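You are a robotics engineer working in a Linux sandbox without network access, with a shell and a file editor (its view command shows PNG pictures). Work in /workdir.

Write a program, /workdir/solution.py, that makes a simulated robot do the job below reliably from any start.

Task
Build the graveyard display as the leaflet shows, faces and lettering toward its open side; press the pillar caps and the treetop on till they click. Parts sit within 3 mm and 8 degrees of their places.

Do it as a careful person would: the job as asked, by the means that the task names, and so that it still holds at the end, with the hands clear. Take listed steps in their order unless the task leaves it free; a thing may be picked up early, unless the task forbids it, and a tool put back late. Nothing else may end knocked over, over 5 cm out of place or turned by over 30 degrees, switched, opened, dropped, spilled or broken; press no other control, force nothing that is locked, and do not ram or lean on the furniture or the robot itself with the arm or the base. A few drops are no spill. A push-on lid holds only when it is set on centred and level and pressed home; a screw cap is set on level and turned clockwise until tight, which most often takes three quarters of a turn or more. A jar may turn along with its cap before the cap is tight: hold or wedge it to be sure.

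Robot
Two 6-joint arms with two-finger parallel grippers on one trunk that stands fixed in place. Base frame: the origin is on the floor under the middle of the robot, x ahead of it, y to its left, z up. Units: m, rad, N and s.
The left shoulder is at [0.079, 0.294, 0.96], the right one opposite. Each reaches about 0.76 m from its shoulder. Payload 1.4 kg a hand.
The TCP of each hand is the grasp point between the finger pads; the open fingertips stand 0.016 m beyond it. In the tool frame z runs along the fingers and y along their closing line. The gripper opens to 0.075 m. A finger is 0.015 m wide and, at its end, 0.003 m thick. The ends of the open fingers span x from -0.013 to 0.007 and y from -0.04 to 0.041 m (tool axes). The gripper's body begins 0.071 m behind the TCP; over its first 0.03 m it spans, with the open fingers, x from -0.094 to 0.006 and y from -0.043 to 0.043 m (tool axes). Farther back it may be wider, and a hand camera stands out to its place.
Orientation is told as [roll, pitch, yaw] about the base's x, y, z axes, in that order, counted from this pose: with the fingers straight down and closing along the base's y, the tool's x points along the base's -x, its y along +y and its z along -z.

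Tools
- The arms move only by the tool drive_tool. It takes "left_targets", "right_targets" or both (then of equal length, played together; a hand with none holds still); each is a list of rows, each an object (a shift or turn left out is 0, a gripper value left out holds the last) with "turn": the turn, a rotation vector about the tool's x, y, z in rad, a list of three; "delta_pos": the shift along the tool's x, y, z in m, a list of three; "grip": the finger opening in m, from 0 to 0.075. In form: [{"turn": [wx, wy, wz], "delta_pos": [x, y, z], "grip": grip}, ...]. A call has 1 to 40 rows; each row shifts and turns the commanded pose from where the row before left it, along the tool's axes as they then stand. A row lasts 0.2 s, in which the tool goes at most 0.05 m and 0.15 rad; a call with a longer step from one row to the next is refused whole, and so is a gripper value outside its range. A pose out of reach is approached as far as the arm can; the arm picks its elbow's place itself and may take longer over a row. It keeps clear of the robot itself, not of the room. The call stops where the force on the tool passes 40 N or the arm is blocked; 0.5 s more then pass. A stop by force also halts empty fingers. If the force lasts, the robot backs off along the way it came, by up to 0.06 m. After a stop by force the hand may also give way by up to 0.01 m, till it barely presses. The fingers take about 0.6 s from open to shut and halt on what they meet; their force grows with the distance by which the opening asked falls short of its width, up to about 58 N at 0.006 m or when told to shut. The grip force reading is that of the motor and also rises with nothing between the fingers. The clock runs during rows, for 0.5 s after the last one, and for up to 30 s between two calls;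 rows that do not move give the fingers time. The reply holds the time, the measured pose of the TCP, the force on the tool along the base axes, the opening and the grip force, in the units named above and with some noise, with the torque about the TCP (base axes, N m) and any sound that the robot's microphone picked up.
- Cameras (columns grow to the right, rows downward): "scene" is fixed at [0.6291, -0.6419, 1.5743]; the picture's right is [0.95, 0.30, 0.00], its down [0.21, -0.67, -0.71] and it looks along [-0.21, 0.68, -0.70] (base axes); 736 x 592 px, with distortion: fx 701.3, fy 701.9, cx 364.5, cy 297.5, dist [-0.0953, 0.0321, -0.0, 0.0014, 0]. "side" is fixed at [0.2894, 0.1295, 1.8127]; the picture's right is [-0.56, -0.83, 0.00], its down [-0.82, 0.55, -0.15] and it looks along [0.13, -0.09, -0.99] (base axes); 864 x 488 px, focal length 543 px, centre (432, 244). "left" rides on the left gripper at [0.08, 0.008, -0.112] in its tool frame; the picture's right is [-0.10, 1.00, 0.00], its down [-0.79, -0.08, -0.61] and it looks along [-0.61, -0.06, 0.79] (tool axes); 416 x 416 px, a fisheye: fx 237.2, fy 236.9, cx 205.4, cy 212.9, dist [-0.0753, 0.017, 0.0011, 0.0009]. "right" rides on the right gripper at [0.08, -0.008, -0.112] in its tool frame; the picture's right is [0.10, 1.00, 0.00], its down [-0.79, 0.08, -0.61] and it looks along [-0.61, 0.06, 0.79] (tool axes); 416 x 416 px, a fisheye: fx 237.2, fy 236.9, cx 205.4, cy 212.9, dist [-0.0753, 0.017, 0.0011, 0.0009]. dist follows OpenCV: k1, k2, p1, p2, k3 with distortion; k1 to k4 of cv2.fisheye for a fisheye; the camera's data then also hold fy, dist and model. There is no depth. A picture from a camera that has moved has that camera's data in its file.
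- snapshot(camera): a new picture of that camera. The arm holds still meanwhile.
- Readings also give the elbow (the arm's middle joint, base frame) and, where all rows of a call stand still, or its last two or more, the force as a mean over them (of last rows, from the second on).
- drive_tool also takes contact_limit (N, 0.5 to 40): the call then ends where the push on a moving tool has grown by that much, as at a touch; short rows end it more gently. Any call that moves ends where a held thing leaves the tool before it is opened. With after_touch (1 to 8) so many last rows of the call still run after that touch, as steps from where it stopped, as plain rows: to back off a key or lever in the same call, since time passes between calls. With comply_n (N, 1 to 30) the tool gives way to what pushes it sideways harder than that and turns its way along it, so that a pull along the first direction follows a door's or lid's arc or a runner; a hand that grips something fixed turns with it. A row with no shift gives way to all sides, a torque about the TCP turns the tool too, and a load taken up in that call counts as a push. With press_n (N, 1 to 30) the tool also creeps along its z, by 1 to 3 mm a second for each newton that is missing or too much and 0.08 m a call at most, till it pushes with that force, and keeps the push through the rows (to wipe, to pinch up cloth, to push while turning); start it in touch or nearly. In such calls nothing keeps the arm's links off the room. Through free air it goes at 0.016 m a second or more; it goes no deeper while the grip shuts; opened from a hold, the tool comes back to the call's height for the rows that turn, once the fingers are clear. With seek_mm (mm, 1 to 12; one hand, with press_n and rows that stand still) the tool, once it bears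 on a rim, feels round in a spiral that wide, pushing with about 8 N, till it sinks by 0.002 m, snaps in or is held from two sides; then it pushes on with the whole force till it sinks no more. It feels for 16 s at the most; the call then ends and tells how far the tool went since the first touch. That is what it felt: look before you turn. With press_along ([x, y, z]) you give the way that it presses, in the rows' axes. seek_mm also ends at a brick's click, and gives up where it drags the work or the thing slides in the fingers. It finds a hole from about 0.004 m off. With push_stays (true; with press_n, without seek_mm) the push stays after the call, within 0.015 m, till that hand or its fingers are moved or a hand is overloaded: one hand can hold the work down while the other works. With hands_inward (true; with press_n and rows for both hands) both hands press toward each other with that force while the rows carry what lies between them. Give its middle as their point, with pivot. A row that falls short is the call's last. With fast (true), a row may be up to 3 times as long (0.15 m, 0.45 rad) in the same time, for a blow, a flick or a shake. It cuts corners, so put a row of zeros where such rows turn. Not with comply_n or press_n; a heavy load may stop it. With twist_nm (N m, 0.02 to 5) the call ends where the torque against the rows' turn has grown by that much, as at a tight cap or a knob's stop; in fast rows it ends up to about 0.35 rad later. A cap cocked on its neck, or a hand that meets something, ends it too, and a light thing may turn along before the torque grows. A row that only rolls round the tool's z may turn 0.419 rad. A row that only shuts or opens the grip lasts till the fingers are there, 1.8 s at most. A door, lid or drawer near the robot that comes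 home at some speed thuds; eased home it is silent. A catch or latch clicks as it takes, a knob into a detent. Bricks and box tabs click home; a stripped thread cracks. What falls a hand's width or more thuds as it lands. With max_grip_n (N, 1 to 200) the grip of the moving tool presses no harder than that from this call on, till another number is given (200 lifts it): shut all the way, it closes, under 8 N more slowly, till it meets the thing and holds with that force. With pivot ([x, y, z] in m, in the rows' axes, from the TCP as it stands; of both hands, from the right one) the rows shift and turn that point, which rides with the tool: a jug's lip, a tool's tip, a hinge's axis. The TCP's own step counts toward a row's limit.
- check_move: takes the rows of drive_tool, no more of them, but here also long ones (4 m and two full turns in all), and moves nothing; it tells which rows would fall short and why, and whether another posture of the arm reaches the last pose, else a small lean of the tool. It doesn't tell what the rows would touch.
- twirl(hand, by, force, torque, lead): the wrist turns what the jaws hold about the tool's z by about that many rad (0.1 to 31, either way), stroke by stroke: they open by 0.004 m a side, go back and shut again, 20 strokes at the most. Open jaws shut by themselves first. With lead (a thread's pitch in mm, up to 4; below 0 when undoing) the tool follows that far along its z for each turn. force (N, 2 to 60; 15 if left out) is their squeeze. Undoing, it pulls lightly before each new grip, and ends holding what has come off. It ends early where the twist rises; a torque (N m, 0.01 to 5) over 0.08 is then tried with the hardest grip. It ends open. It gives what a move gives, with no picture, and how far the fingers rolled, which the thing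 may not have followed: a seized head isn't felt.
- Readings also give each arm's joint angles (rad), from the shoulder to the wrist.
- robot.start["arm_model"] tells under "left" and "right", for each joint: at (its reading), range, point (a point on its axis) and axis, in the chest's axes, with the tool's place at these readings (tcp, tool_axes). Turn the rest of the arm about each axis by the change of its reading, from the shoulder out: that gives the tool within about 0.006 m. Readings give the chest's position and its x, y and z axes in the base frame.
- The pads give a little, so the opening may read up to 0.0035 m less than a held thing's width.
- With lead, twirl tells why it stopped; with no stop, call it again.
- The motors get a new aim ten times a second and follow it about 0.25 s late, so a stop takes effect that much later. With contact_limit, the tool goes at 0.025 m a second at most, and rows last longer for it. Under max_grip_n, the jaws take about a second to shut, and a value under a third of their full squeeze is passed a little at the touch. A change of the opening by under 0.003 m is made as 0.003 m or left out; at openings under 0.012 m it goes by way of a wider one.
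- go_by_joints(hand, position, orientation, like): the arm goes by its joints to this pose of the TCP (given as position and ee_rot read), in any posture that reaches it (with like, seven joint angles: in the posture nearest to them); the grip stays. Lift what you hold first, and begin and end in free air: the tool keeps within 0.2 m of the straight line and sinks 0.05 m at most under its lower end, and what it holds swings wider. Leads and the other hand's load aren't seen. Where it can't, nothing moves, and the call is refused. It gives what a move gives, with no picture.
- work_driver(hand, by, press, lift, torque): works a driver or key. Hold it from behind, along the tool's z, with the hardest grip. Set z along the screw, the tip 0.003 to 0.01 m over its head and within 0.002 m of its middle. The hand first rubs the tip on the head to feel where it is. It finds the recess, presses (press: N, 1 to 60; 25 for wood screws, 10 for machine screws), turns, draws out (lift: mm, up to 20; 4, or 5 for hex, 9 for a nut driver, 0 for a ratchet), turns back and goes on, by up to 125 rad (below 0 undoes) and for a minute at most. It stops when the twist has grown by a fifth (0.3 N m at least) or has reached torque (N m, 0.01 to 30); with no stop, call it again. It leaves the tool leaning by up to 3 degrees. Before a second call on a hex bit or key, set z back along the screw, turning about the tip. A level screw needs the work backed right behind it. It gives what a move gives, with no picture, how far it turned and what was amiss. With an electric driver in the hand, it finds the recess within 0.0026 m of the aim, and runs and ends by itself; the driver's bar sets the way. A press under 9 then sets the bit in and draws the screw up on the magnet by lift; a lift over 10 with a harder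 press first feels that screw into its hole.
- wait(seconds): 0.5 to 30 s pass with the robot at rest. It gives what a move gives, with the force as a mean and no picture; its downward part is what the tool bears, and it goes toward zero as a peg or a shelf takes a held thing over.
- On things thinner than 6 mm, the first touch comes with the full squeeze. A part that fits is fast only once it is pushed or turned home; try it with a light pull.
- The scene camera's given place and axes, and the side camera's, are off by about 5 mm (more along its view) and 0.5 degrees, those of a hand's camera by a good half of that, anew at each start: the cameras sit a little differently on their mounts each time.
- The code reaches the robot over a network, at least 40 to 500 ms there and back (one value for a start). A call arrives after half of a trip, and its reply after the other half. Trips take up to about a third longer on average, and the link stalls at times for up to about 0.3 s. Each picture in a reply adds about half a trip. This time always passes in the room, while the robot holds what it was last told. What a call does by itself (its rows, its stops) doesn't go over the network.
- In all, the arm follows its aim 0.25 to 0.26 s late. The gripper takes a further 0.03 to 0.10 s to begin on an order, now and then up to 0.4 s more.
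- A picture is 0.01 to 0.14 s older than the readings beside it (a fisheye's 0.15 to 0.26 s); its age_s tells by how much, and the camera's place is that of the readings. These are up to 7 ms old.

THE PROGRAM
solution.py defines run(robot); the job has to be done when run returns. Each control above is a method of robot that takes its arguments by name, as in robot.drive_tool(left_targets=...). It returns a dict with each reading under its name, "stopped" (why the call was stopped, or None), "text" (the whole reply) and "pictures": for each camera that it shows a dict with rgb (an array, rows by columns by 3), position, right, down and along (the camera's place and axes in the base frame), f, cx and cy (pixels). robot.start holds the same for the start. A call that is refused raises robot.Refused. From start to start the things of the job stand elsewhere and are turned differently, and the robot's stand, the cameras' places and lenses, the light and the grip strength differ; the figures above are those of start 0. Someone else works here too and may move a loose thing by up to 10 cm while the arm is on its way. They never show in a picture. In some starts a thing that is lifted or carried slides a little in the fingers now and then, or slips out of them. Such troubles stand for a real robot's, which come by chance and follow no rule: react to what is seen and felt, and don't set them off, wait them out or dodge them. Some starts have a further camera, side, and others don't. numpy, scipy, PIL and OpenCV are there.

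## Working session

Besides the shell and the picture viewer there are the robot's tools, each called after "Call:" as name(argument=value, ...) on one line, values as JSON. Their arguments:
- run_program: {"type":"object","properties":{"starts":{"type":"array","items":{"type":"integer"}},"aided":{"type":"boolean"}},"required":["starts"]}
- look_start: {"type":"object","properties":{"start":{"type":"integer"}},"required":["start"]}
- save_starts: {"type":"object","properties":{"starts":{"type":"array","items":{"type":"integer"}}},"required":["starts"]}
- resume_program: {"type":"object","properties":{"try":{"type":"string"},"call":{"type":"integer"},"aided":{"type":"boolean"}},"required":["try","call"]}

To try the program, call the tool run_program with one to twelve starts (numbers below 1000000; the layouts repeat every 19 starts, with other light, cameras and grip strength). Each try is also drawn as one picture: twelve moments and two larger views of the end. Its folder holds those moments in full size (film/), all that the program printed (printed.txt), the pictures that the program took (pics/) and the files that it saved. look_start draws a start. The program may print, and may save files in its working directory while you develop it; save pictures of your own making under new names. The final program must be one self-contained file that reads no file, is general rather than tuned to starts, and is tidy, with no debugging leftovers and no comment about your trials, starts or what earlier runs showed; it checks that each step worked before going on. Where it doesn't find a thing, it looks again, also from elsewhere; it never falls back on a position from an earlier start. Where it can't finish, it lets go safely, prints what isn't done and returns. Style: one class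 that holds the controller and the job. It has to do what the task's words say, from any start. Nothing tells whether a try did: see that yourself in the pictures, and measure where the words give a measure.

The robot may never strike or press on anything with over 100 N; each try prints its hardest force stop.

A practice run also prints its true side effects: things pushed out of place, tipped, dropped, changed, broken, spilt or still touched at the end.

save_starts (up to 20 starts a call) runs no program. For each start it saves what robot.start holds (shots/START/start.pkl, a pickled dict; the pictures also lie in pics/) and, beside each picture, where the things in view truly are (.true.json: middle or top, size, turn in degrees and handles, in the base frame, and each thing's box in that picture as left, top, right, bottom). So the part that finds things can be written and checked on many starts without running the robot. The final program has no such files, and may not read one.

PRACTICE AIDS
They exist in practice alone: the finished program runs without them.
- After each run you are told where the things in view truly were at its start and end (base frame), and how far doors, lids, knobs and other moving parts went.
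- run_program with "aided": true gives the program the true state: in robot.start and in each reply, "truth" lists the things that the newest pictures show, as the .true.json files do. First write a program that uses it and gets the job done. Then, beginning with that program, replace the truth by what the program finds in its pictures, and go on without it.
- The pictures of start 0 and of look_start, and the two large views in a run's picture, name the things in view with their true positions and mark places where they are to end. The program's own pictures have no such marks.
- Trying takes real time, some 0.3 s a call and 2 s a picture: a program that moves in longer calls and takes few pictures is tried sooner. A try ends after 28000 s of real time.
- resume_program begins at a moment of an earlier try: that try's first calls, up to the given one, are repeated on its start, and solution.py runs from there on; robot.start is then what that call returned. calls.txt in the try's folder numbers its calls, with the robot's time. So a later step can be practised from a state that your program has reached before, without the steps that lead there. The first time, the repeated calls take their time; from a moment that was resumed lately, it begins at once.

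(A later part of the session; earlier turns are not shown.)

```bash
cd /workdir && sed -n 208,229p src/b_things.py; cat src/g_plan.py
```

```text
CORNERS = {"back left": (-68, 68), "back right": (68, 68), "front left": (-68, -68), "front right": (68, -68)}
SEATS = [make_seat(kind, kind, x, y, z, 12 if z == 4 else 11) for kind, x, y, z in (
    ("yellow pumpkin", -36, -42, 16), ("orange pumpkin", 42, -6, 16), ("mound", 4, 4, 4), ("cross", 42, 38, 4),
    ("headstone", 4, 38, 4), ("doll", 6, -46, 16), ("ghost", -38, -2, 16), ("trunk", -36, 36, 4))]
SEATS += [make_seat(corner + " pillar", "pillar", x, y, 4, 12) for corner, (x, y) in CORNERS.items()]
SEATS += [make_seat("back fence", "fence", 0, 68, 16, 45.5, 0, ("back left pillar", "back right pillar")),
          make_seat("left fence", "fence", -68, 0, 16, 45.5, 90, ("front left pillar", "back left pillar")),
          make_seat("right fence", "fence", 68, 0, 16, 45.5, 90, ("front right pillar", "back right pillar"))]
SEATS += [make_seat(corner + " cap", "cap", x, y, 61.5, 7.2, 0, (corner + " pillar",)) for corner, (x, y) in CORNERS.items()]
SEATS += [make_seat("treetop", "treetop", -36, 36, 65.4, 9.6, 0, ("trunk",))]

SLOTS = [make_seat(f"slot {k + 2}", "fence", 0, k * 38.2, 4, 10.6, base="rack") for k in (-1, 0, 1)]
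SLOTS += [make_seat(kind + " slot", kind, x, 0, 4, 9, base="stand") for kind, x in (("headstone", -51.9), ("cross", 7.5), ("trunk", 61.8))]

SEAT_DOUBT = np.array([1, 1, 1.5, 2.5, 2.5, 4])
RACK_PLAY = np.array([1.5, 0.5, 0, 2, 0, 0.2])
STAND_ON_BENCH = pose((0.3885, 0.003, 0))
LANDMARKS = dotted(model([solid(block(215, -85, 680, 330, -1, 0), "table"), BENCH.solids[2]] + KINDS["rack"].shape.solids
                         + moved(KINDS["stand"].shape.solids, STAND_ON_BENCH)), 2400)
LEAFLET_FOOT = dotted(model([solid([(i * 210, j + 35 * k, 99 * k) for i in (-1, 1) for j in (0, 1) for k in (0, 1)], "paper")]), 1500)
    # ------------------------------------------------------------ planning

    def obstacles(self, without=()):
        """All that an arm must keep clear of, but for the table's top and the other arm.

        The more often the task in hand has failed, the closer the hand may come; it may even brush the kit's own parts."""
        leeway = min(self.busy.failures if self.busy else 0, 5) * 0.5 * MM
        out, margin = [make_obstacle(BEAM, np.eye(4), 0.01 - 4 * leeway)], max(5 * MM - 6 * leeway, 0)
        if not self.rack.lost:
            out.append(make_obstacle(FURNITURE, self.where(self.rack), margin))
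        return out + [make_obstacle(thing.kind.bulk, self.where(thing), margin if thing is self.leaflet else -leeway)
                      for thing in self.things if thing not in without and not thing.lost]

    def other(self, arm):
        return self.arms[arm is self.arms[0]]

    def arm_obstacle(self, arm, posture, gap, margin):
        middles, radii = self.arm_balls(arm, posture[None], gap, False)
        corners = middles[:, 0].T[:, None] + radii[:, None, None] * np.vstack([np.eye(3), -np.eye(3)])
        return make_obstacle(model([solid(corners.reshape(-1, 3) / MM, "hand")]), np.eye(4), margin)

    @staticmethod
    def posture(arm):
        return arm.angles + flaw_table(arm.side, arm.angles, arm.way) @ arm.flaws

    @staticmethod
    def arm_balls(arm, postures, gap, fine, load=None):
        frames = arm.root.place @ arm_frames(arm.side, postures)
        groups = LINK_BALLS + [(6, hand_balls([arm.side], gap, fine))]
        if load is not None:
            groups.append((6, np.c_[load, np.zeros(len(load))]))
        return (np.concatenate([carried(frames[:, link], balls) for link, balls in groups], 2),
                np.concatenate([balls[:, 3] for _, balls in groups]).astype(np.float32))

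    def room_for(self, arm, postures, gap, obstacles, fine=True, load=None, horizon=0.012):
        """The room that the arm has in each posture. The fingertips may come closer to the table than to things."""
        middles, radii = self.arm_balls(arm, postures, gap, fine, load)
        heights = middles[2] - radii - TABLE
        over_table = np.where((radii > 0) | (not fine), heights, np.minimum(3 * heights + MM, heights + 6 * MM)).min(1)
        from_root = (np.hypot(*(middles[:2, :, 13:] - arm.root.place[:2, 3, None, None])) - radii[13:] - 0.085).min(1)
        return np.min([over_table, from_root, clearance(middles, radii, obstacles, horizon)], 0)

    @staticmethod
    def strain(arm, tools):
        """Postures for tool poses, and a cost that grows without bound toward the ends of the arm's range."""
        postures, spare = solve_arm(arm.side, inverse(arm.root.place) @ tools)
        margin = np.minimum(postures - JOINT_LOW - np.maximum(arm.flaws[6:12], 0),
                            JOINT_HIGH - postures + np.minimum(arm.flaws[6:12], 0)).min(-1)
        with np.errstate(divide="ignore"):
            slack = np.maximum(spare - 0.3 * MM, 0)
            return postures, 0.05 / np.maximum(margin - 0.03, 0) + 0.08 / np.sqrt(slack) + (7 * MM / (slack + MM)) ** 2

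    def grasps_for(self, thing):
        grasps, arm = grasp_table(thing.kind), thing.parent
        return with_hold(grasps, inverse(thing.place), arm.gap + MM, arm.pinch) if arm in self.arms else grasps

    def odd_grasps(self, thing):
        """The usual pinches, and more that are made up from random attitudes in which the hand gets to the thing."""
        place, chance, count, usual = self.where(thing), self.chance, 20000, grasp_table(thing.kind)
        families = [([tool] * 2, width, spot) for tool, width, spot in zip(usual.tools[:, 0], usual.widths, usual.spots)]
        obstacles, tools = self.obstacles([thing]), np.tile(np.eye(4), (count, 1, 1))
        for arm in self.arms:
            outward = place[:3, 3] - arm.root.place[:3, 3]
            angles = np.c_[np.arctan2(outward[1], outward[0]) + chance.normal(size=count) * chance.choice([0.3, 1.3], count),
                           -chance.uniform(-0.3, 1.5, count), chance.uniform(-2, 2, count) * chance.choice([0.3, 1], count)]
            tools[:, :3, :3] = place[:3, :3].T @ Rotation.from_euler("ZYZ", angles).as_matrix() @ DOWNWARD
            for (middle, yaw, width), spot in product(thing.kind.pinches, PAD_SPOTS[::2]):
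                middle, gaps = np.multiply(middle, MM), np.full(count, width * MM + OPENING)
                tools[:, :3, 3] = middle - tools[:, :3, :3] @ spot
                lines = settled_lines(thing.kind, yaw, tools[:, :3, 1])
                postures, strain = self.strain(arm, place @ tools)
                kept = np.flatnonzero((np.sum(lines * tools[:, :3, 1], 1) > np.cos((14 if thing.kind.rights else 38) * DEG))
                                      & (strain < 30) & (lowest_of_hand(place @ tools, gaps) > TABLE))[:700]
                if len(kept):
                    for k in kept[self.room_for(arm, postures[kept], gaps[0], obstacles, False) > MM][:400 // len(thing.kind.pinches)]:
                        settled = turned_about(tools[k], middle, least_turn(tools[k, :3, 1], lines[k]))
                        families.append(([settled, tools[k].copy()], width * MM, spot))
        return make_grasps(thing.kind, families)

    def make_station(self, grasps, place, care=1.0, extra=0.0, source=False, seat=None):
        """A pose at which a thing is taken up or put down, with hopeful costs of all grasps of both arms there."""
        tools = place @ grasps.tools
        slant = np.abs((place @ grasps.held)[..., 2, 1])
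        hopeful = (slant < (0.3 if seat and not source else 0.65)) & (tools[..., 2, 2] < -0.15) & (source | ~grasps.leaning)
        tools = tools[hopeful]
        shared = ((grasps.costs + extra + 12 * slant)[hopeful] + care * 2.5 * (1 + tools[:, 2, 2])
                  + np.where(lowest_of_hand(tools, grasps.openings[hopeful]) < TABLE, np.inf, 0))
        if seat and not source:
            shared += 5 * (tools[:, 2] @ CAMERA_MOUNTS[1][:, 3] + seat.depth + 0.007 < TABLE + LOW_VIEW)
        if seat and seat.kind.name == "cap" and not source:
            overhang = np.linalg.norm(tools[:, :2] @ (-0.044, 0, -0.24, 1) - place[:2, 3], axis=1)
            shared += np.where(overhang < 0.08, (overhang / 0.06) ** 4, np.inf)
        costs = np.full((2,) + hopeful.shape, np.inf, np.float32)
        for row, arm in zip(costs, self.arms):
            row[hopeful] = shared + care * self.strain(arm, tools)[1]
        return Record(place=place, costs=costs, checked=np.isinf(costs), best=costs.min(2), settles=None, seat=seat,
                      rise=max(STAND_OFF, seat.depth + HOVER) if seat else STAND_OFF)

    def source_station(self, thing, grasps):
        """The station at which a thing is now. After failures chance has a say in the grasp."""
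        seat = next((seat for seat in SEATS if seat.kind is thing.kind and self.occupant(seat) is thing), None)
        whims = self.chance.exponential(0.6 * thing.failures, (len(grasps.costs), 1))
        station = self.make_station(grasps, self.where(thing), 0.5, whims, True, seat)
        for index, arm in enumerate(self.arms):
            if arm.held is thing:
                station.costs[:], station.checked[:] = np.inf, True
                station.costs[index, 0, 0] = 0
                station.best = station.costs.min(2)
        return station

    def check_station(self, station, grasps, index, beyond, obstacles):
        """Replace the most promising hopeful costs of one arm at a station by true ones."""
        arm = self.arms[index]
        promise = np.where(station.checked[index], np.inf, station.costs[index] + beyond[:, None]).ravel()
        chosen = np.argsort(promise)[:40]
        families, variants = np.unravel_index(chosen[np.isfinite(promise[chosen])], grasps.costs.shape)
        for opening in np.unique(grasps.openings[families, variants]):
            at = tuple(k[grasps.openings[families, variants] == opening] for k in (families, variants))
            ways = approaches(station.place @ grasps.tools[at], station.rise)
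            postures, strain = self.strain(arm, ways)
            room = self.room_for(arm, postures.reshape(-1, 6), opening, obstacles).reshape(len(ways), -1).min(0)
            with np.errstate(divide="ignore"):
                station.costs[index][at] += 3 * MM / np.maximum(room - 0.7 * MM, 0) - 0.26 + 0.2 * (strain.max(0) - strain[0])
            station.checked[index][at] = True
        station.best = station.costs.min(2)

    def free_spots(self, thing, obstacles):
        """Roomy spots on the table: one near each arm and one between them."""
        grid = np.stack(np.meshgrid(np.arange(-0.08, 0.48, 0.01), np.arange(-0.205, 0.05, 0.01), [0.008]), -1)
        points = apply(self.where(self.rack), grid.reshape(-1, 3))
        room = clearance(points.T[..., None], np.zeros(1), obstacles + self.reserved, 0.07) - thing.shape.radius
        spots = []
        for wish in ((0.42, 0.2), (0.42, -0.2), (0.38, 0.0)):
            score = np.where(room > 0.008, room - 0.2 * np.linalg.norm(points[:, :2] - wish, axis=1), -np.inf)
            for spot in spots:
                score[np.linalg.norm(points[:, :2] - spot, axis=1) < 0.05] = -np.inf
            if np.isfinite(score.max()):
                spots.append(points[score.argmax(), :2])
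        return spots

    def stopovers(self, thing, grasps, obstacles):
        """Stations where the thing can be set down and taken anew: on the table or, for a fence, in the rack."""
        kind, stations = thing.kind, []
        if kind.name == "fence":
            return [self.make_station(grasps, self.seat_pose(slot), seat=slot) for slot in SLOTS
                    if slot.kind is kind and not self.occupant(slot)]
        now, held = self.where(thing)[2, :3], thing.parent in self.arms
        ups = [Z] + (kind.rests[1:] if held or now[2] < -0.5 else [now] if now[2] < 0.9 else [])
        for x, y in self.free_spots(thing, obstacles):
            for up in ups:
                for yaw in np.arange(0, 360 / kind.turns if up is Z else 360, 30) * DEG:
                    place = resting(thing.shape, rot_z(yaw) @ turn(least_turn(up, Z)), x, y)
                    stations.append(self.make_station(grasps, place, 0.5, 0.0 if up is Z else 0.5))
                if up is Z and now[2] < 0.5 and kind.rights:
                    upright = stations[-1]
                    for yaw in np.arange(0, 360, 30) * DEG:
                        for lean in np.array([X, Y][:1 if kind.turns == ROUND else 2]) * kind.rights * DEG:
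                            stations.append(self.make_station(grasps, resting(thing.shape, rot_z(yaw) @ turn(lean), x, y), 0.5, 1.0))
                            stations[-1].settles = upright
        return stations

    def plan(self, things, goals=None, seat=None, ignored=()):
        """The first move of the cheapest way to bring one of the things to a goal pose or else to any free spot."""
        moves = []
        for indirect, odd, enough in ((False, False, 7), (True, False, 14), (True, True, 0)):
            for thing in things:
                if odd and thing.parent in self.arms:
                    continue
                grasps = self.odd_grasps(thing) if odd else self.grasps_for(thing)
                stops = self.stopovers(thing, grasps, self.obstacles([thing])) if indirect or goals is None else []
                ends = stops if goals is None else [self.make_station(grasps, goal, seat=seat) for goal in goals]
                move = ends and self.cheapest(grasps, self.source_station(thing, grasps), stops * indirect, ends,
                                              self.obstacles([thing, *ignored]))
                if move:
                    move.thing = thing
                    moves.append(move)
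            if min((move.cost for move in moves), default=np.inf) < enough + 7 * (goals is None):
                break
        return min(moves, key=lambda move: move.cost, default=None)

    def make_room(self, things, goals, seat):
        """A move that takes a loose part out of the way of the hand that is to fetch one of the things."""
        ends = np.array([self.where(things[0])] + ([self.seat_pose(seat)] if seat else []))[:, :3, 3]
        loose = [thing for thing in self.parts if not thing.lost and thing not in [*things, *self.seated.values()]]
        loose.sort(key=lambda thing: np.linalg.norm(ends - self.where(thing)[:3, 3], axis=1).min())
        for count in (1, 2, 4, 8):
            move = self.plan(things, goals, seat, loose[:count])
            if move:
                postures = self.strain(move.arm, approaches(np.array([self.where(move.thing) @ move.grasp, move.tool]), move.lift))[0]
                blockers = [thing for thing in loose[:count] if self.room_for(move.arm, postures.reshape(-1, 6), move.opening, [
                    make_obstacle(thing.kind.bulk, self.where(thing))]).min() < 2 * MM]
                self.reserved += [self.arm_obstacle(move.arm, posture, move.opening, 0.01) for posture in postures[0]]
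                return self.plan(blockers) if blockers else move
        return None

    def cheapest(self, grasps, source, stops, ends, obstacles):
        for _ in range(60):
            layers = [(ends, np.zeros(len(ends)))]
            onward = [np.min([end.best for end in ends], 0)]
            for _ in range(3 if stops else 0):
                layers.append((stops, np.array([((stop.settles or stop).best + onward[-1]).min() + 2 for stop in stops])))
                onward.append(np.min([stop.best + value for stop, value in zip(*layers[-1])], 0))
            totals = [(source.best + cost).min() for cost in onward]
            if not np.isfinite(min(totals)):
                return None
            station, moves, sure = source, [], True
            for level in range(int(np.argmin(totals)), -1, -1):
                index, family = np.unravel_index((station.best + onward[level]).argmin(), station.best.shape)
                stations, values = layers[level]
                target = stations[np.argmin([other.best[index, family] for other in stations] + values)]
                taking, putting = (s.costs[index, family].argmin() for s in (station, target))
                move = make_move(self.arms[index], grasps, family, taking)
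                move.cost, move.lift, move.seat, move.goal = min(totals), station.rise, target.seat, target.place
                move.tool = target.place @ grasps.tools[family, putting]
                moves.append(move)
                for one, variant, beyond in ((station, taking, onward[level]), (target, putting, station.best)):
                    if not one.checked[index, family, variant]:
                        sure = False
                        self.check_station(one, grasps, index, beyond[index], obstacles)
                station = target.settles or target
            if sure:
                return moves[0]
        return None

    def waypoints(self, arm, ends):
        """Random postures to pass through between two others, with the hand drawn back, up and in."""
        share, lift, fold = self.chance.random((3, 130, 1))
        nodes = ends[0] + np.clip(2 * share - 0.5, 0, 1) * (ends[1] - ends[0])
        tools = arm_frames(arm.side, nodes[:60])[:, 6]
        inward = -tools[:, :3, 3] * [1, 1, 0] / np.linalg.norm(tools[:, :2, 3], axis=1, keepdims=True)
        back, rise, drawn = self.chance.random((3, 60, 1)) ** 2
        tools[:, :3, 3] += 0.14 * rise * Z + 0.16 * drawn * inward - 0.06 * back * tools[:, :3, 2]
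        nodes += lift ** 2 * [0, -0.9, 0, 0, 0, 0] + (1.3 * fold - 0.3) * lift * [0, -0.4, 0.9, -0.6, 0, 0]
        nodes[:60] = solve_arm(arm.side, tools)[0]
        nodes[100:] += self.chance.normal(size=(30, 6)) * [0.2, 0.1, 0.1, 0.3, 0.3, 0.4]
        return np.clip(nodes, JOINT_LOW + 0.12, JOINT_HIGH - 0.12)

    def route(self, arm, goal, gap, strictness):
        """Postures that lead to the goal posture clear of everything, or None."""
        ends, other = np.array([self.posture(arm), goal]), self.other(arm)
        obstacles = self.obstacles([arm.held]) + [self.arm_obstacle(other, self.posture(other), other.gap, 0.03)]
        load = apply(arm.held.place, arm.held.kind.points) if arm.held else None
        weights = np.array([0.5, 0.5, 0.4, 0.25, 0.2, 0.08])
        at_ends = self.room_for(arm, ends, gap, obstacles, False, load, 0.03)

        def lack(postures):
            """How much of the wanted room each posture lacks; no end of it where there is too little."""
            wanted = np.minimum(0.028, (at_ends + 0.35 * np.linalg.norm((postures[:, None] - ends) * weights, axis=-1)).min(1))
            room = self.room_for(arm, postures, gap, obstacles, False, load, 0.03)
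            return np.where(room < np.minimum(strictness * wanted, wanted) - 2.5 * MM, 100, np.maximum(wanted - room, 0))

        nodes = self.waypoints(arm, ends)
        nodes = np.vstack([ends, nodes[lack(nodes) < 0.03 * (1 - strictness)]])
        lengths = np.linalg.norm((nodes[:, None] - nodes) * weights, axis=-1)
        costs, unchecked = lengths + 0.04, np.ones(lengths.shape, bool)
        for tries in range(100):
            total, before = shortest_path(costs + 0.01 * tries * unchecked, indices=1, return_predecessors=True)
            if total[0] > 100:
                return None
            path = [0]
            while path[-1] != 1:
                path.append(before[path[-1]])
            legs = [leg for leg in zip(path, path[1:]) if unchecked[leg]]
            if not legs:
                return nodes[path]
            for a, b in legs:
                postures = np.linspace(nodes[a], nodes[b], int(lengths[a, b] / 0.012) + 2)
                costs[a, b] = costs[b, a] = costs[a, b] + 15 * lack(postures).max()
                unchecked[a, b] = unchecked[b, a] = False
        return None
```

```bash
cd /workdir && cat src/h_handle.py
```

```text
    # ------------------------------------------------------------ handling

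    def travel(self, arm, tool, gap=None, rest=0):
        """Bring the tool to a pose by a clear route, setting the fingers on the way."""
        goal = solve_arm(arm.side, inverse(arm.root.place) @ tool)[0]
        for strictness in (0.75, 0.6, 0.45, 0.3):
            postures = self.route(arm, goal, arm.gap if gap is None else gap, strictness)
            if postures is not None:
                break
        else:
            raise RuntimeError("no clear route")
        path, before = [], arm.angles
        for posture in postures[1:]:
            q = posture - arm.flaws[6:12]
            q = posture - flaw_table(arm.side, q, np.sign(q - before)) @ arm.flaws
            rows = int(np.max(np.abs(q - before) / [0.05, 0.06, 0.07, 0.1, 0.1, 0.1])) + 2
            path += [before + (q - before) * (0.5 - 0.5 * np.cos(np.pi * k / rows)) for k in range(1, rows + 1)]
            before = q
        arm.parked = False
        self.follow(arm, path, rest, **({} if gap is None else {"grip": gap}))
        if norm(self.where(arm)[:3, 3] - tool[:3, 3]) > 0.025:
            raise RuntimeError("the arm did not get through")

    def park(self, arm):
        if not arm.parked:
            self.travel(arm, pose((0.28, 0.45 * arm.side, 0.98), hand_turn(0, 15 * DEG)))
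            arm.parked = True

    def retreat(self, arm):
        """Draw the hand up out of whatever stands on the table."""
        if not arm.held and self.where(arm)[2, 3] < TABLE + 0.08:
            self.glide(arm, self.where(arm) @ pose(-Z * 0.025), 3)
        rise = TABLE + 0.11 + 0.03 * bool(arm.held) - self.where(arm)[2, 3]
        tools = np.array([shifted(self.where(arm), Z * share * rise) for share in (1, 0.75, 0.5, 0.25)])
        fitting = np.isfinite(self.strain(arm, tools)[1])
        if rise > 0.005 and fitting.any():
            self.glide(arm, tools[fitting.argmax()], 5)

    def check_room(self, arm, tool, gap, without):
        """Make sure that the arm can take this pose as things are known to stand now."""
        postures, strain = self.strain(arm, tool[None])
        if not np.isfinite(strain[0]) or self.room_for(arm, postures, gap, self.obstacles(without))[0] < -1.5 * MM:
            raise RuntimeError("there is no room for the hand")

    def widest(self, thing, move):
        """The widest useful opening with which the fingers get to a thing."""
        postures = self.strain(move.arm, self.where(thing) @ move.grasp @ np.array([pose(-Z * back) for back in (0, 0.015, 0.03)]))[0]
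        obstacles = self.obstacles([thing])
        room = self.room_for(move.arm, postures, move.opening, obstacles).min()
        for extra in (10 * MM, 6 * MM, 3 * MM):
            if self.room_for(move.arm, postures, move.opening + extra, obstacles).min() > min(room - 0.2 * MM, (OPENING + extra) / 2):
                return min(move.opening + extra, WIDE)
        return move.opening

    def approach(self, arm, tool):
        """Bring the tool to a pose along its fingers, trimming its course on the way. Tells whether it got there."""
        trim = np.zeros(3)
        for allowed in (2 * MM, 2 * MM, 3.5 * MM):
            for back in (0.6, 0.3, 0):
                goal = tool @ pose(-Z * back * STAND_OFF)
                self.glide(arm, shifted(goal, -trim), 4, 1, free=False)
                error = (self.where(arm) - goal)[:3, 3]
                trim = np.clip(trim + 0.6 * error * (norm(error) < 7 * MM), -5 * MM, 5 * MM)
                self.note("landed", difference(self.where(arm), goal), arm)
            if norm(error) < allowed:
                return True
            self.glide(arm, tool @ pose(-Z * STAND_OFF), 4)
            if norm(error) > 7 * MM:
                break
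        return False

    def reach(self, thing, move):
        """Bring the fingers to a thing, after a last look at it."""
        arm, gap = move.arm, move.opening and self.widest(thing, move)
        self.park(self.other(arm))
        self.travel(arm, self.where(thing) @ move.grasp @ pose(-Z * STAND_OFF), gap, 3)
        view = self.snapshot(arm)
        if thing is self.plinth or thing.parent is self.plinth:
            self.need_plinth(view)
        if thing is not self.plinth:
            self.loosen(thing, (0.5, 0.5, 0, 0, 0, 1))
            self.find_again(view, thing, (6, 6, 2, 3, 3, 10))
        self.notice_gaps(view)
        tool = self.where(thing) @ move.grasp
        self.check_room(arm, tool, gap, [thing, None if gap else self.seated.get("trunk")])
        if not self.approach(arm, tool):
            self.shake(thing)
            raise RuntimeError(f"the fingers do not get to the {thing.kind.name}")

    def shake(self, thing):
        """Allow that the fingers have pushed a thing aside or askew."""
        self.loosen(thing, (3, 3, 0, 0, 0, 3) if thing is self.plinth else (3, 3, 0.5, 5, 5, 6))

    def pinch(self, thing, move):
        arm = move.arm
        self.reach(thing, move)
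        self.set_grip(arm, 0, max_grip_n=5 if move.leaning else 200)
        self.note("grip", arm, move)
        if not -4.5 * MM < arm.gap - move.width < (12 if move.leaning else 4) * MM:
            self.release(arm, move.opening)
            self.shake(thing)
            raise RuntimeError(f"the fingers did not get the {thing.kind.name}")

    def take(self, thing, move):
        """Pinch a thing as the move says and lift it. A slanting pinch stays light until the thing is out of its slot."""
        arm = move.arm
        self.pinch(thing, move)
        across = (self.where(thing) @ move.held)[:3, 1]
        lift = move.lift * (Z - 0.6 * move.leaning * across * (across @ self.where(arm)[:3, 2]))
        self.unseat(thing)
        self.attach(thing, arm)
        held = thing.place @ move.held
        middle = apply(held, move.spot)
        thing.place = shifted(turned_about(thing.place, middle, least_turn(held[:3, 1], Y)), -Y * middle[1])
        settled = thing.slot.start + np.array([1, 3, 5])
        self.covariance[settled] = self.covariance[:, settled] = 0
        arm.held, arm.pinch, thing.setbacks = thing, middle * [1, 0, 1], 0
        askew = 5 if move.leaning and thing.kind.name != "fence" else 0.7
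        self.loosen(thing, (1.5, 0.25, 2.5, askew, 4, askew) if move.leaning else (0.3, 0.25, 0.3, 0.7, 1, 0.7), arm.pinch)
        self.glide(arm, shifted(self.where(arm), lift), 8 if move.leaning else 5, 3)
        if move.leaning:
            self.note("leaned", arm.gap * 1e3, self.where(thing)[2, 3] * 1e3)
            self.send(arm, [arm.command] * 3, grip=0, max_grip_n=200)
        self.track_held(self.snapshot(arm))

    def release(self, arm, gap):
        """Let go and draw the hand back along its fingers."""
        if arm.held:
            self.attach(arm.held, None)
            arm.held = None
        if gap:
            self.set_grip(arm, gap)
        self.glide(arm, self.where(arm) @ pose(-Z * STAND_OFF), 4, 3)

    def track_held(self, view):
        """Find how the held thing lies in the fingers now."""
        arm, thing = view.arm, view.arm.held
        self.loosen(thing, (0.15, 0.03, 0.15, 0.1, 0.3, 0.1), arm.pinch)
        if arm.gap < 1.2 * MM:
            self.attach(thing, None)
            self.lose(thing)
            arm.held = None
            raise RuntimeError(f"the {thing.kind.name} is not in the fingers")
        for slack in ((1, 0.1, 3, 0.5, 4, 0.5), (4, 0.5, 5, 3, 20, 3)):
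            if self.track(view, thing, slack, arm.pinch):
                return
        raise RuntimeError(f"the {thing.kind.name} is not held as it should be")

    def put_down(self, thing, move):
        """Set the held thing on the table."""
        arm = move.arm
        goal = move.tool @ inverse(move.held)
        self.travel(arm, shifted(goal, Z * 0.03) @ inverse(thing.place), rest=3)
        view = self.snapshot(arm)
        self.loosen(thing, (0.15, 0.03, 0.15, 0.1, 0.3, 0.1), arm.pinch)
        self.track(view, thing, (1, 0.1, 3, 0.5, 4, 0.5), arm.pinch)
        self.glide(arm, shifted(goal, -Z * 0.5 * MM) @ inverse(thing.place), 6, 1, free=False)
        self.release(arm, move.width + OPENING)
        if lean_of(thing.place) < (thing.kind.rights + 8) * DEG:
            middle = apply(thing.place, thing.shape.middle)
            upright = turn(least_turn(thing.place[:3, 2], Z)) @ thing.place[:3, :3]
            self.reset(thing, None, resting(thing.shape, upright, *middle[:2]), (2, 2, 0.1, 0.1, 0.1, 3))
        else:
            self.loosen(thing, (1.5, 1.5, 1, 3, 3, 4))
        self.find_again(self.snapshot(arm), thing, (6, 6, 1, 5, 5, 10))

    def seat_pose(self, seat):
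        """Where a seat truly is, given how the parts that carry it stand."""
        place = self.where(getattr(self, seat.base)) @ seat.place
        tops = [apply(self.where(self.seated[name]), (0, 0, 0.06)) for name in seat.on if name in self.seated]
        if tops and len(tops) == len(seat.on):
            place[:2, 3] = np.mean(tops, 0)[:2]
        if len(tops) == 2:
            place[:3, :3] = rot_z(np.arctan2(*(tops[1] - tops[0])[1::-1]))
        return place

    def need_plinth(self, view):
        """Track the plinth in a view that must show it. If it has been moved, all plans are void."""
        before = self.where(self.plinth)
        if not self.watch_plinth(view) and self.plinth.lost or norm(self.where(self.plinth)[:3, 3] - before[:3, 3]) > 0.012:
            raise RuntimeError("the plinth is not where it was")

    def sight_seat(self, arm, seat):
        view = self.snapshot(arm)
        self.track_held(view)
        if seat.base == "plinth":
            self.need_plinth(view)
        else:
            self.track(view, getattr(self, seat.base), np.zeros(6))
        for name in seat.on:
            self.loosen(self.seated[name], (0.1, 0.1, 0, 0.15, 0.15, 0.3))
            if not self.track(view, self.seated[name], (0.3, 0.3, 0.3, 1, 1, 2)):
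                self.doubtful |= self.in_plain_sight(view, self.seated[name])

    def likely_gap(self, thing, seat, misses):
        """The shift from the seat that is most likely to fit, given the tool poses that did not."""
        base = getattr(self, seat.base)
        slope = both(self.where(base)[:3, :3]) @ self.relate(base, thing)[1]
        spread = (slope @ self.covariance @ slope.T)[:2, :2]
        grid = np.stack(np.meshgrid(*[np.arange(-24, 25) * 0.25 * MM] * 2), -1)
        belief = 0
        for share, wider in ((0.7, spread + np.eye(2) * (0.35 * MM) ** 2), (0.3, 6 * spread + np.eye(2) * (0.8 * MM) ** 2)):
            belief += share / np.sqrt(np.linalg.det(wider)) * np.exp(-0.5 * np.sum(grid @ np.linalg.inv(wider) * grid, -1))
        middle = self.seat_pose(seat)[:2, 3]
        for miss in misses:
            tried = (self.where(base) @ miss @ thing.place)[:2, 3] - middle
            belief *= 1 - 0.6 * np.exp(-0.5 * np.sum((grid - tried) ** 2, -1) / (0.55 * MM) ** 2)
        return np.r_[grid.reshape(-1, 2)[blurred(belief, 2.5).argmax()], 0]

    def insert(self, thing, seat, move):
        """Lower the held thing into its seat. Where it meets the rim, lift it and try again."""
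        arm, base = move.arm, getattr(self, seat.base)
        spin = pose(rotation=self.seat_pose(seat)[:3, :3].T @ (move.tool @ inverse(move.held))[:3, :3])

        def tool(height, aside=np.zeros(3)):
            return shifted(self.seat_pose(seat) @ spin, aside + Z * height) @ inverse(thing.place)

        def offset():
            return self.where(thing)[:3, 3] - self.seat_pose(seat)[:3, 3]

        def lower(height, rows, rest=1):
            self.glide(arm, shifted(aim, Z * (height - offset()[2] + (self.where(arm) - aim)[2, 3])), rows, rest, free=False)

        def sink():
            """Go down by stages for as long as the thing follows, then see that it has not just slid in the fingers."""
            while True:
                before = offset()[2]
                lower(max(before - 13 * MM, -4 * MM), 4, 2)
                if not 2 * MM < offset()[2] < before - 5 * MM:
                    break
            self.track_held(self.snapshot(arm))
            self.note("down", offset(), aside, seat, arm)
            return ((offset()[2] < max(5 * MM, 0.35 * rim) or seat.clicks) and norm(offset()[:2]) < 5 * MM
                    and lean_of(self.where(thing)) < 12 * DEG)

        rim = seat.depth
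        self.travel(arm, tool(rim + HOVER), rest=3)
        self.sight_seat(arm, seat)
        self.check_room(arm, tool(0), move.width, [thing])
        trim, gain, misses = np.zeros(3), 0.8, []
        for attempt in range(18):
            looking = attempt % 6 == 0
            height = rim + (7 if looking else 0.5) * MM
            aside = self.likely_gap(thing, seat, misses)
            aim = tool(height, aside - trim)
            self.land(arm, aim, self.seat_pose(seat)[:3, 3] + Z * height, Z * 12 * MM, 3 if looking else 1)
            error = (offset() - aside - Z * height) * [1, 1, looking]
            self.note("hover", offset(), aside, seat, arm)
            trim, gain = trim + gain * error, max(0.3, gain / (1 + gain))
            if looking:
                self.sight_seat(arm, seat)
            elif norm(error) < 1.8 * MM:
                misses.append(self.relate(base, arm)[0])
                lower(max(rim - 7 * MM, -2 * MM), 4)
                misses.append(self.relate(base, arm)[0])
                self.note("try", offset(), aside, seat, arm)
                if seat.kind.name == "cap":
                    thing.fast = offset()[2] < rim - 1.5 * MM and self.click(arm, thing.place[:3, 3], self.where(thing)[:3, 3])
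                    if thing.fast:
                        return
                elif offset()[2] < rim - 3 * MM:
                    if sink():
                        return
                    lower(rim + 3 * MM, 3)
                    self.check_room(arm, tool(0), move.width, [thing])
                elif len(misses) <= 2:
                    touching = self.relate(base, thing)[0]
                    touching[2, 3] += rim - 0.7 * MM - offset()[2]
                    self.fuse([sighting(base, thing, touching, np.diag([0, 0, (0.7 * MM) ** -2, 0, 0, 0]))])
        self.glide(arm, tool(rim + HOVER), 3)
        thing.setbacks, self.doubtful = thing.setbacks + 1, self.doubtful or bool(seat.on)
        raise RuntimeError(f"the {thing.kind.name} does not go in")

    def click(self, arm, tip, over, hardest=34):
        """Press down ever harder with a point of the tool, keeping it over a point. Tells whether something clicked."""
        start = shifted(self.where(arm), (over - apply(self.where(arm), tip)) * [1, 1, 0])
        point, trim, heard = apply(start, tip), np.zeros(3), self.clicks
        for force in range(6, hardest + 1, 4):
            drift = apply(self.where(arm), tip) - point
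            trim -= 0.6 * drift * [1, 1, 0]
            reply = self.press(arm, self.readings_for(arm, shifted(start, trim + drift * Z)), -Z * force, point)
            self.note("press", force, (apply(self.where(arm), tip) - point) / MM, arm.force, reply["stopped"], self.clicks - heard)
            if self.clicks > heard or reply["stopped"]:
                break
        self.press(arm, arm.angles, np.zeros(3), point)
        return self.clicks > heard

    def place(self, thing, seat, move):
        """Put the held thing into a seat, let go and see how it stands."""
        arm, base = move.arm, getattr(self, seat.base)
        self.insert(thing, seat, move)
        self.release(arm, move.width + OPENING)
        loose = seat.clicks and not thing.fast
        place = inverse(self.where(base)) @ pose(self.seat_pose(seat)[:3, 3] + Z * 3 * MM * loose, rot_z(yaw_of(thing.place)))
        self.reset(thing, base, place, (0.7, 0.7, 2, 2, 2, 3) if loose else (0.3, 0.3, 0.3, 1, 1, 2))
        view = self.snapshot(arm)
        self.watch_plinth(view)
        expected, known = thing.place, self.covariance.copy()
        if not (self.track(view, thing, (3, 3, 5, 6, 6, 6)) and self.sits(thing, seat)):
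            thing.place, self.covariance, self.doubtful = expected, known, True
        self.note("placed", thing, seat, not self.doubtful)
        if seat.base == "plinth":
            self.seated[seat.name] = thing

    def sits(self, thing, seat):
        """Whether a part is in its seat; one that is yet to be pressed on may still stand higher."""
        place, goal = self.where(thing), self.seat_pose(seat)
        step = (place[:3, 3] - goal[:3, 3]) / MM
        spin = wrap(yaw_of(place) - yaw_of(goal), 2 * np.pi / thing.kind.turns)
        if seat.clicks:
            return thing.fast or norm(step[:2]) < 3 and step[2] < 7
        return (thing.faced and norm(step[:2]) < 2.8 and -4 < step[2] < 2.5 and lean_of(place) < 7 * DEG
                and (thing.kind.turns == ROUND or abs(spin) < (5 if thing.kind.name in ("doll", "ghost") else 10) * DEG))

    def carry(self, things, goals=None, seat=None):
        """Make the next move toward bringing one of the things to a goal pose, or out of the way."""
        self.busy = things[0]
        move = self.plan(things, goals, seat)
        if not move and self.busy.failures and self.busy.parent not in self.arms:
            move = self.make_room(things, goals, seat)
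        if not move:
            raise RuntimeError(f"no way to move the {self.busy.kind.name}")
        thing = self.busy = move.thing
        self.note("plan", thing, seat.name if seat else "aside " + thing.kind.name, move)
        if not move.arm.held:
            self.take(thing, move)
            slip = difference(inverse(thing.place), move.held)
            if norm(slip[:3]) > 6 * MM or norm(slip[3:]) > 8 * DEG:
                return
        if move.seat:
            self.place(thing, move.seat, move)
        else:
            self.put_down(thing, move)

    def press_treetop(self, seat):
        """Press the treetop on with the shut fingers in its fork, holding the trunk upright."""
        tree = self.busy = self.seated[seat.name]
        options, obstacles = [], self.obstacles([tree, self.seated["trunk"]])
        for arm in self.arms:
            tools = self.where(tree) @ FORK_PRESSES
            postures, strain = self.strain(arm, np.array([tools, tools @ pose(-Z * STAND_OFF)]))
            costs = strain.max(0) + np.where(self.room_for(arm, postures[0], 0, obstacles) > 2 * MM, 0, np.inf)
            costs += 0.4 * (np.arange(len(tools)) > 1) + self.chance.exponential(0.3 * tree.failures, len(tools))
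            options += [Record(arm=arm, grasp=grasp, opening=0, cost=cost) for grasp, cost in zip(FORK_PRESSES, costs)]
        move = min(options, key=lambda move: move.cost)
        if not np.isfinite(move.cost):
            raise RuntimeError("the treetop is out of reach")
        self.note("fork", move.arm.name, move.cost)
        self.reach(tree, move)
        home = pose((self.where(self.plinth) @ seat.place)[:3, 3], rot_z(yaw_of(self.where(tree))))
        tree.fast |= self.click(move.arm, FINGERTIPS, apply(home, FORK), 10 if tree.fast else 34)
        self.release(move.arm, 0)
        self.reset(tree, self.plinth, inverse(self.where(self.plinth)) @ home, (1.5, 1.5, 0.5 if tree.fast else 2.5, 2, 2, 3))
        view = self.snapshot(move.arm)
        self.watch_plinth(view)
        if not self.track(view, tree, (6, 6, 2, 6, 6, 8)) and not tree.fast:
            self.lose(tree)
        self.note("placed", tree, seat, tree.fast)
        if not self.done(seat):
            raise RuntimeError("the treetop is not on yet")
```

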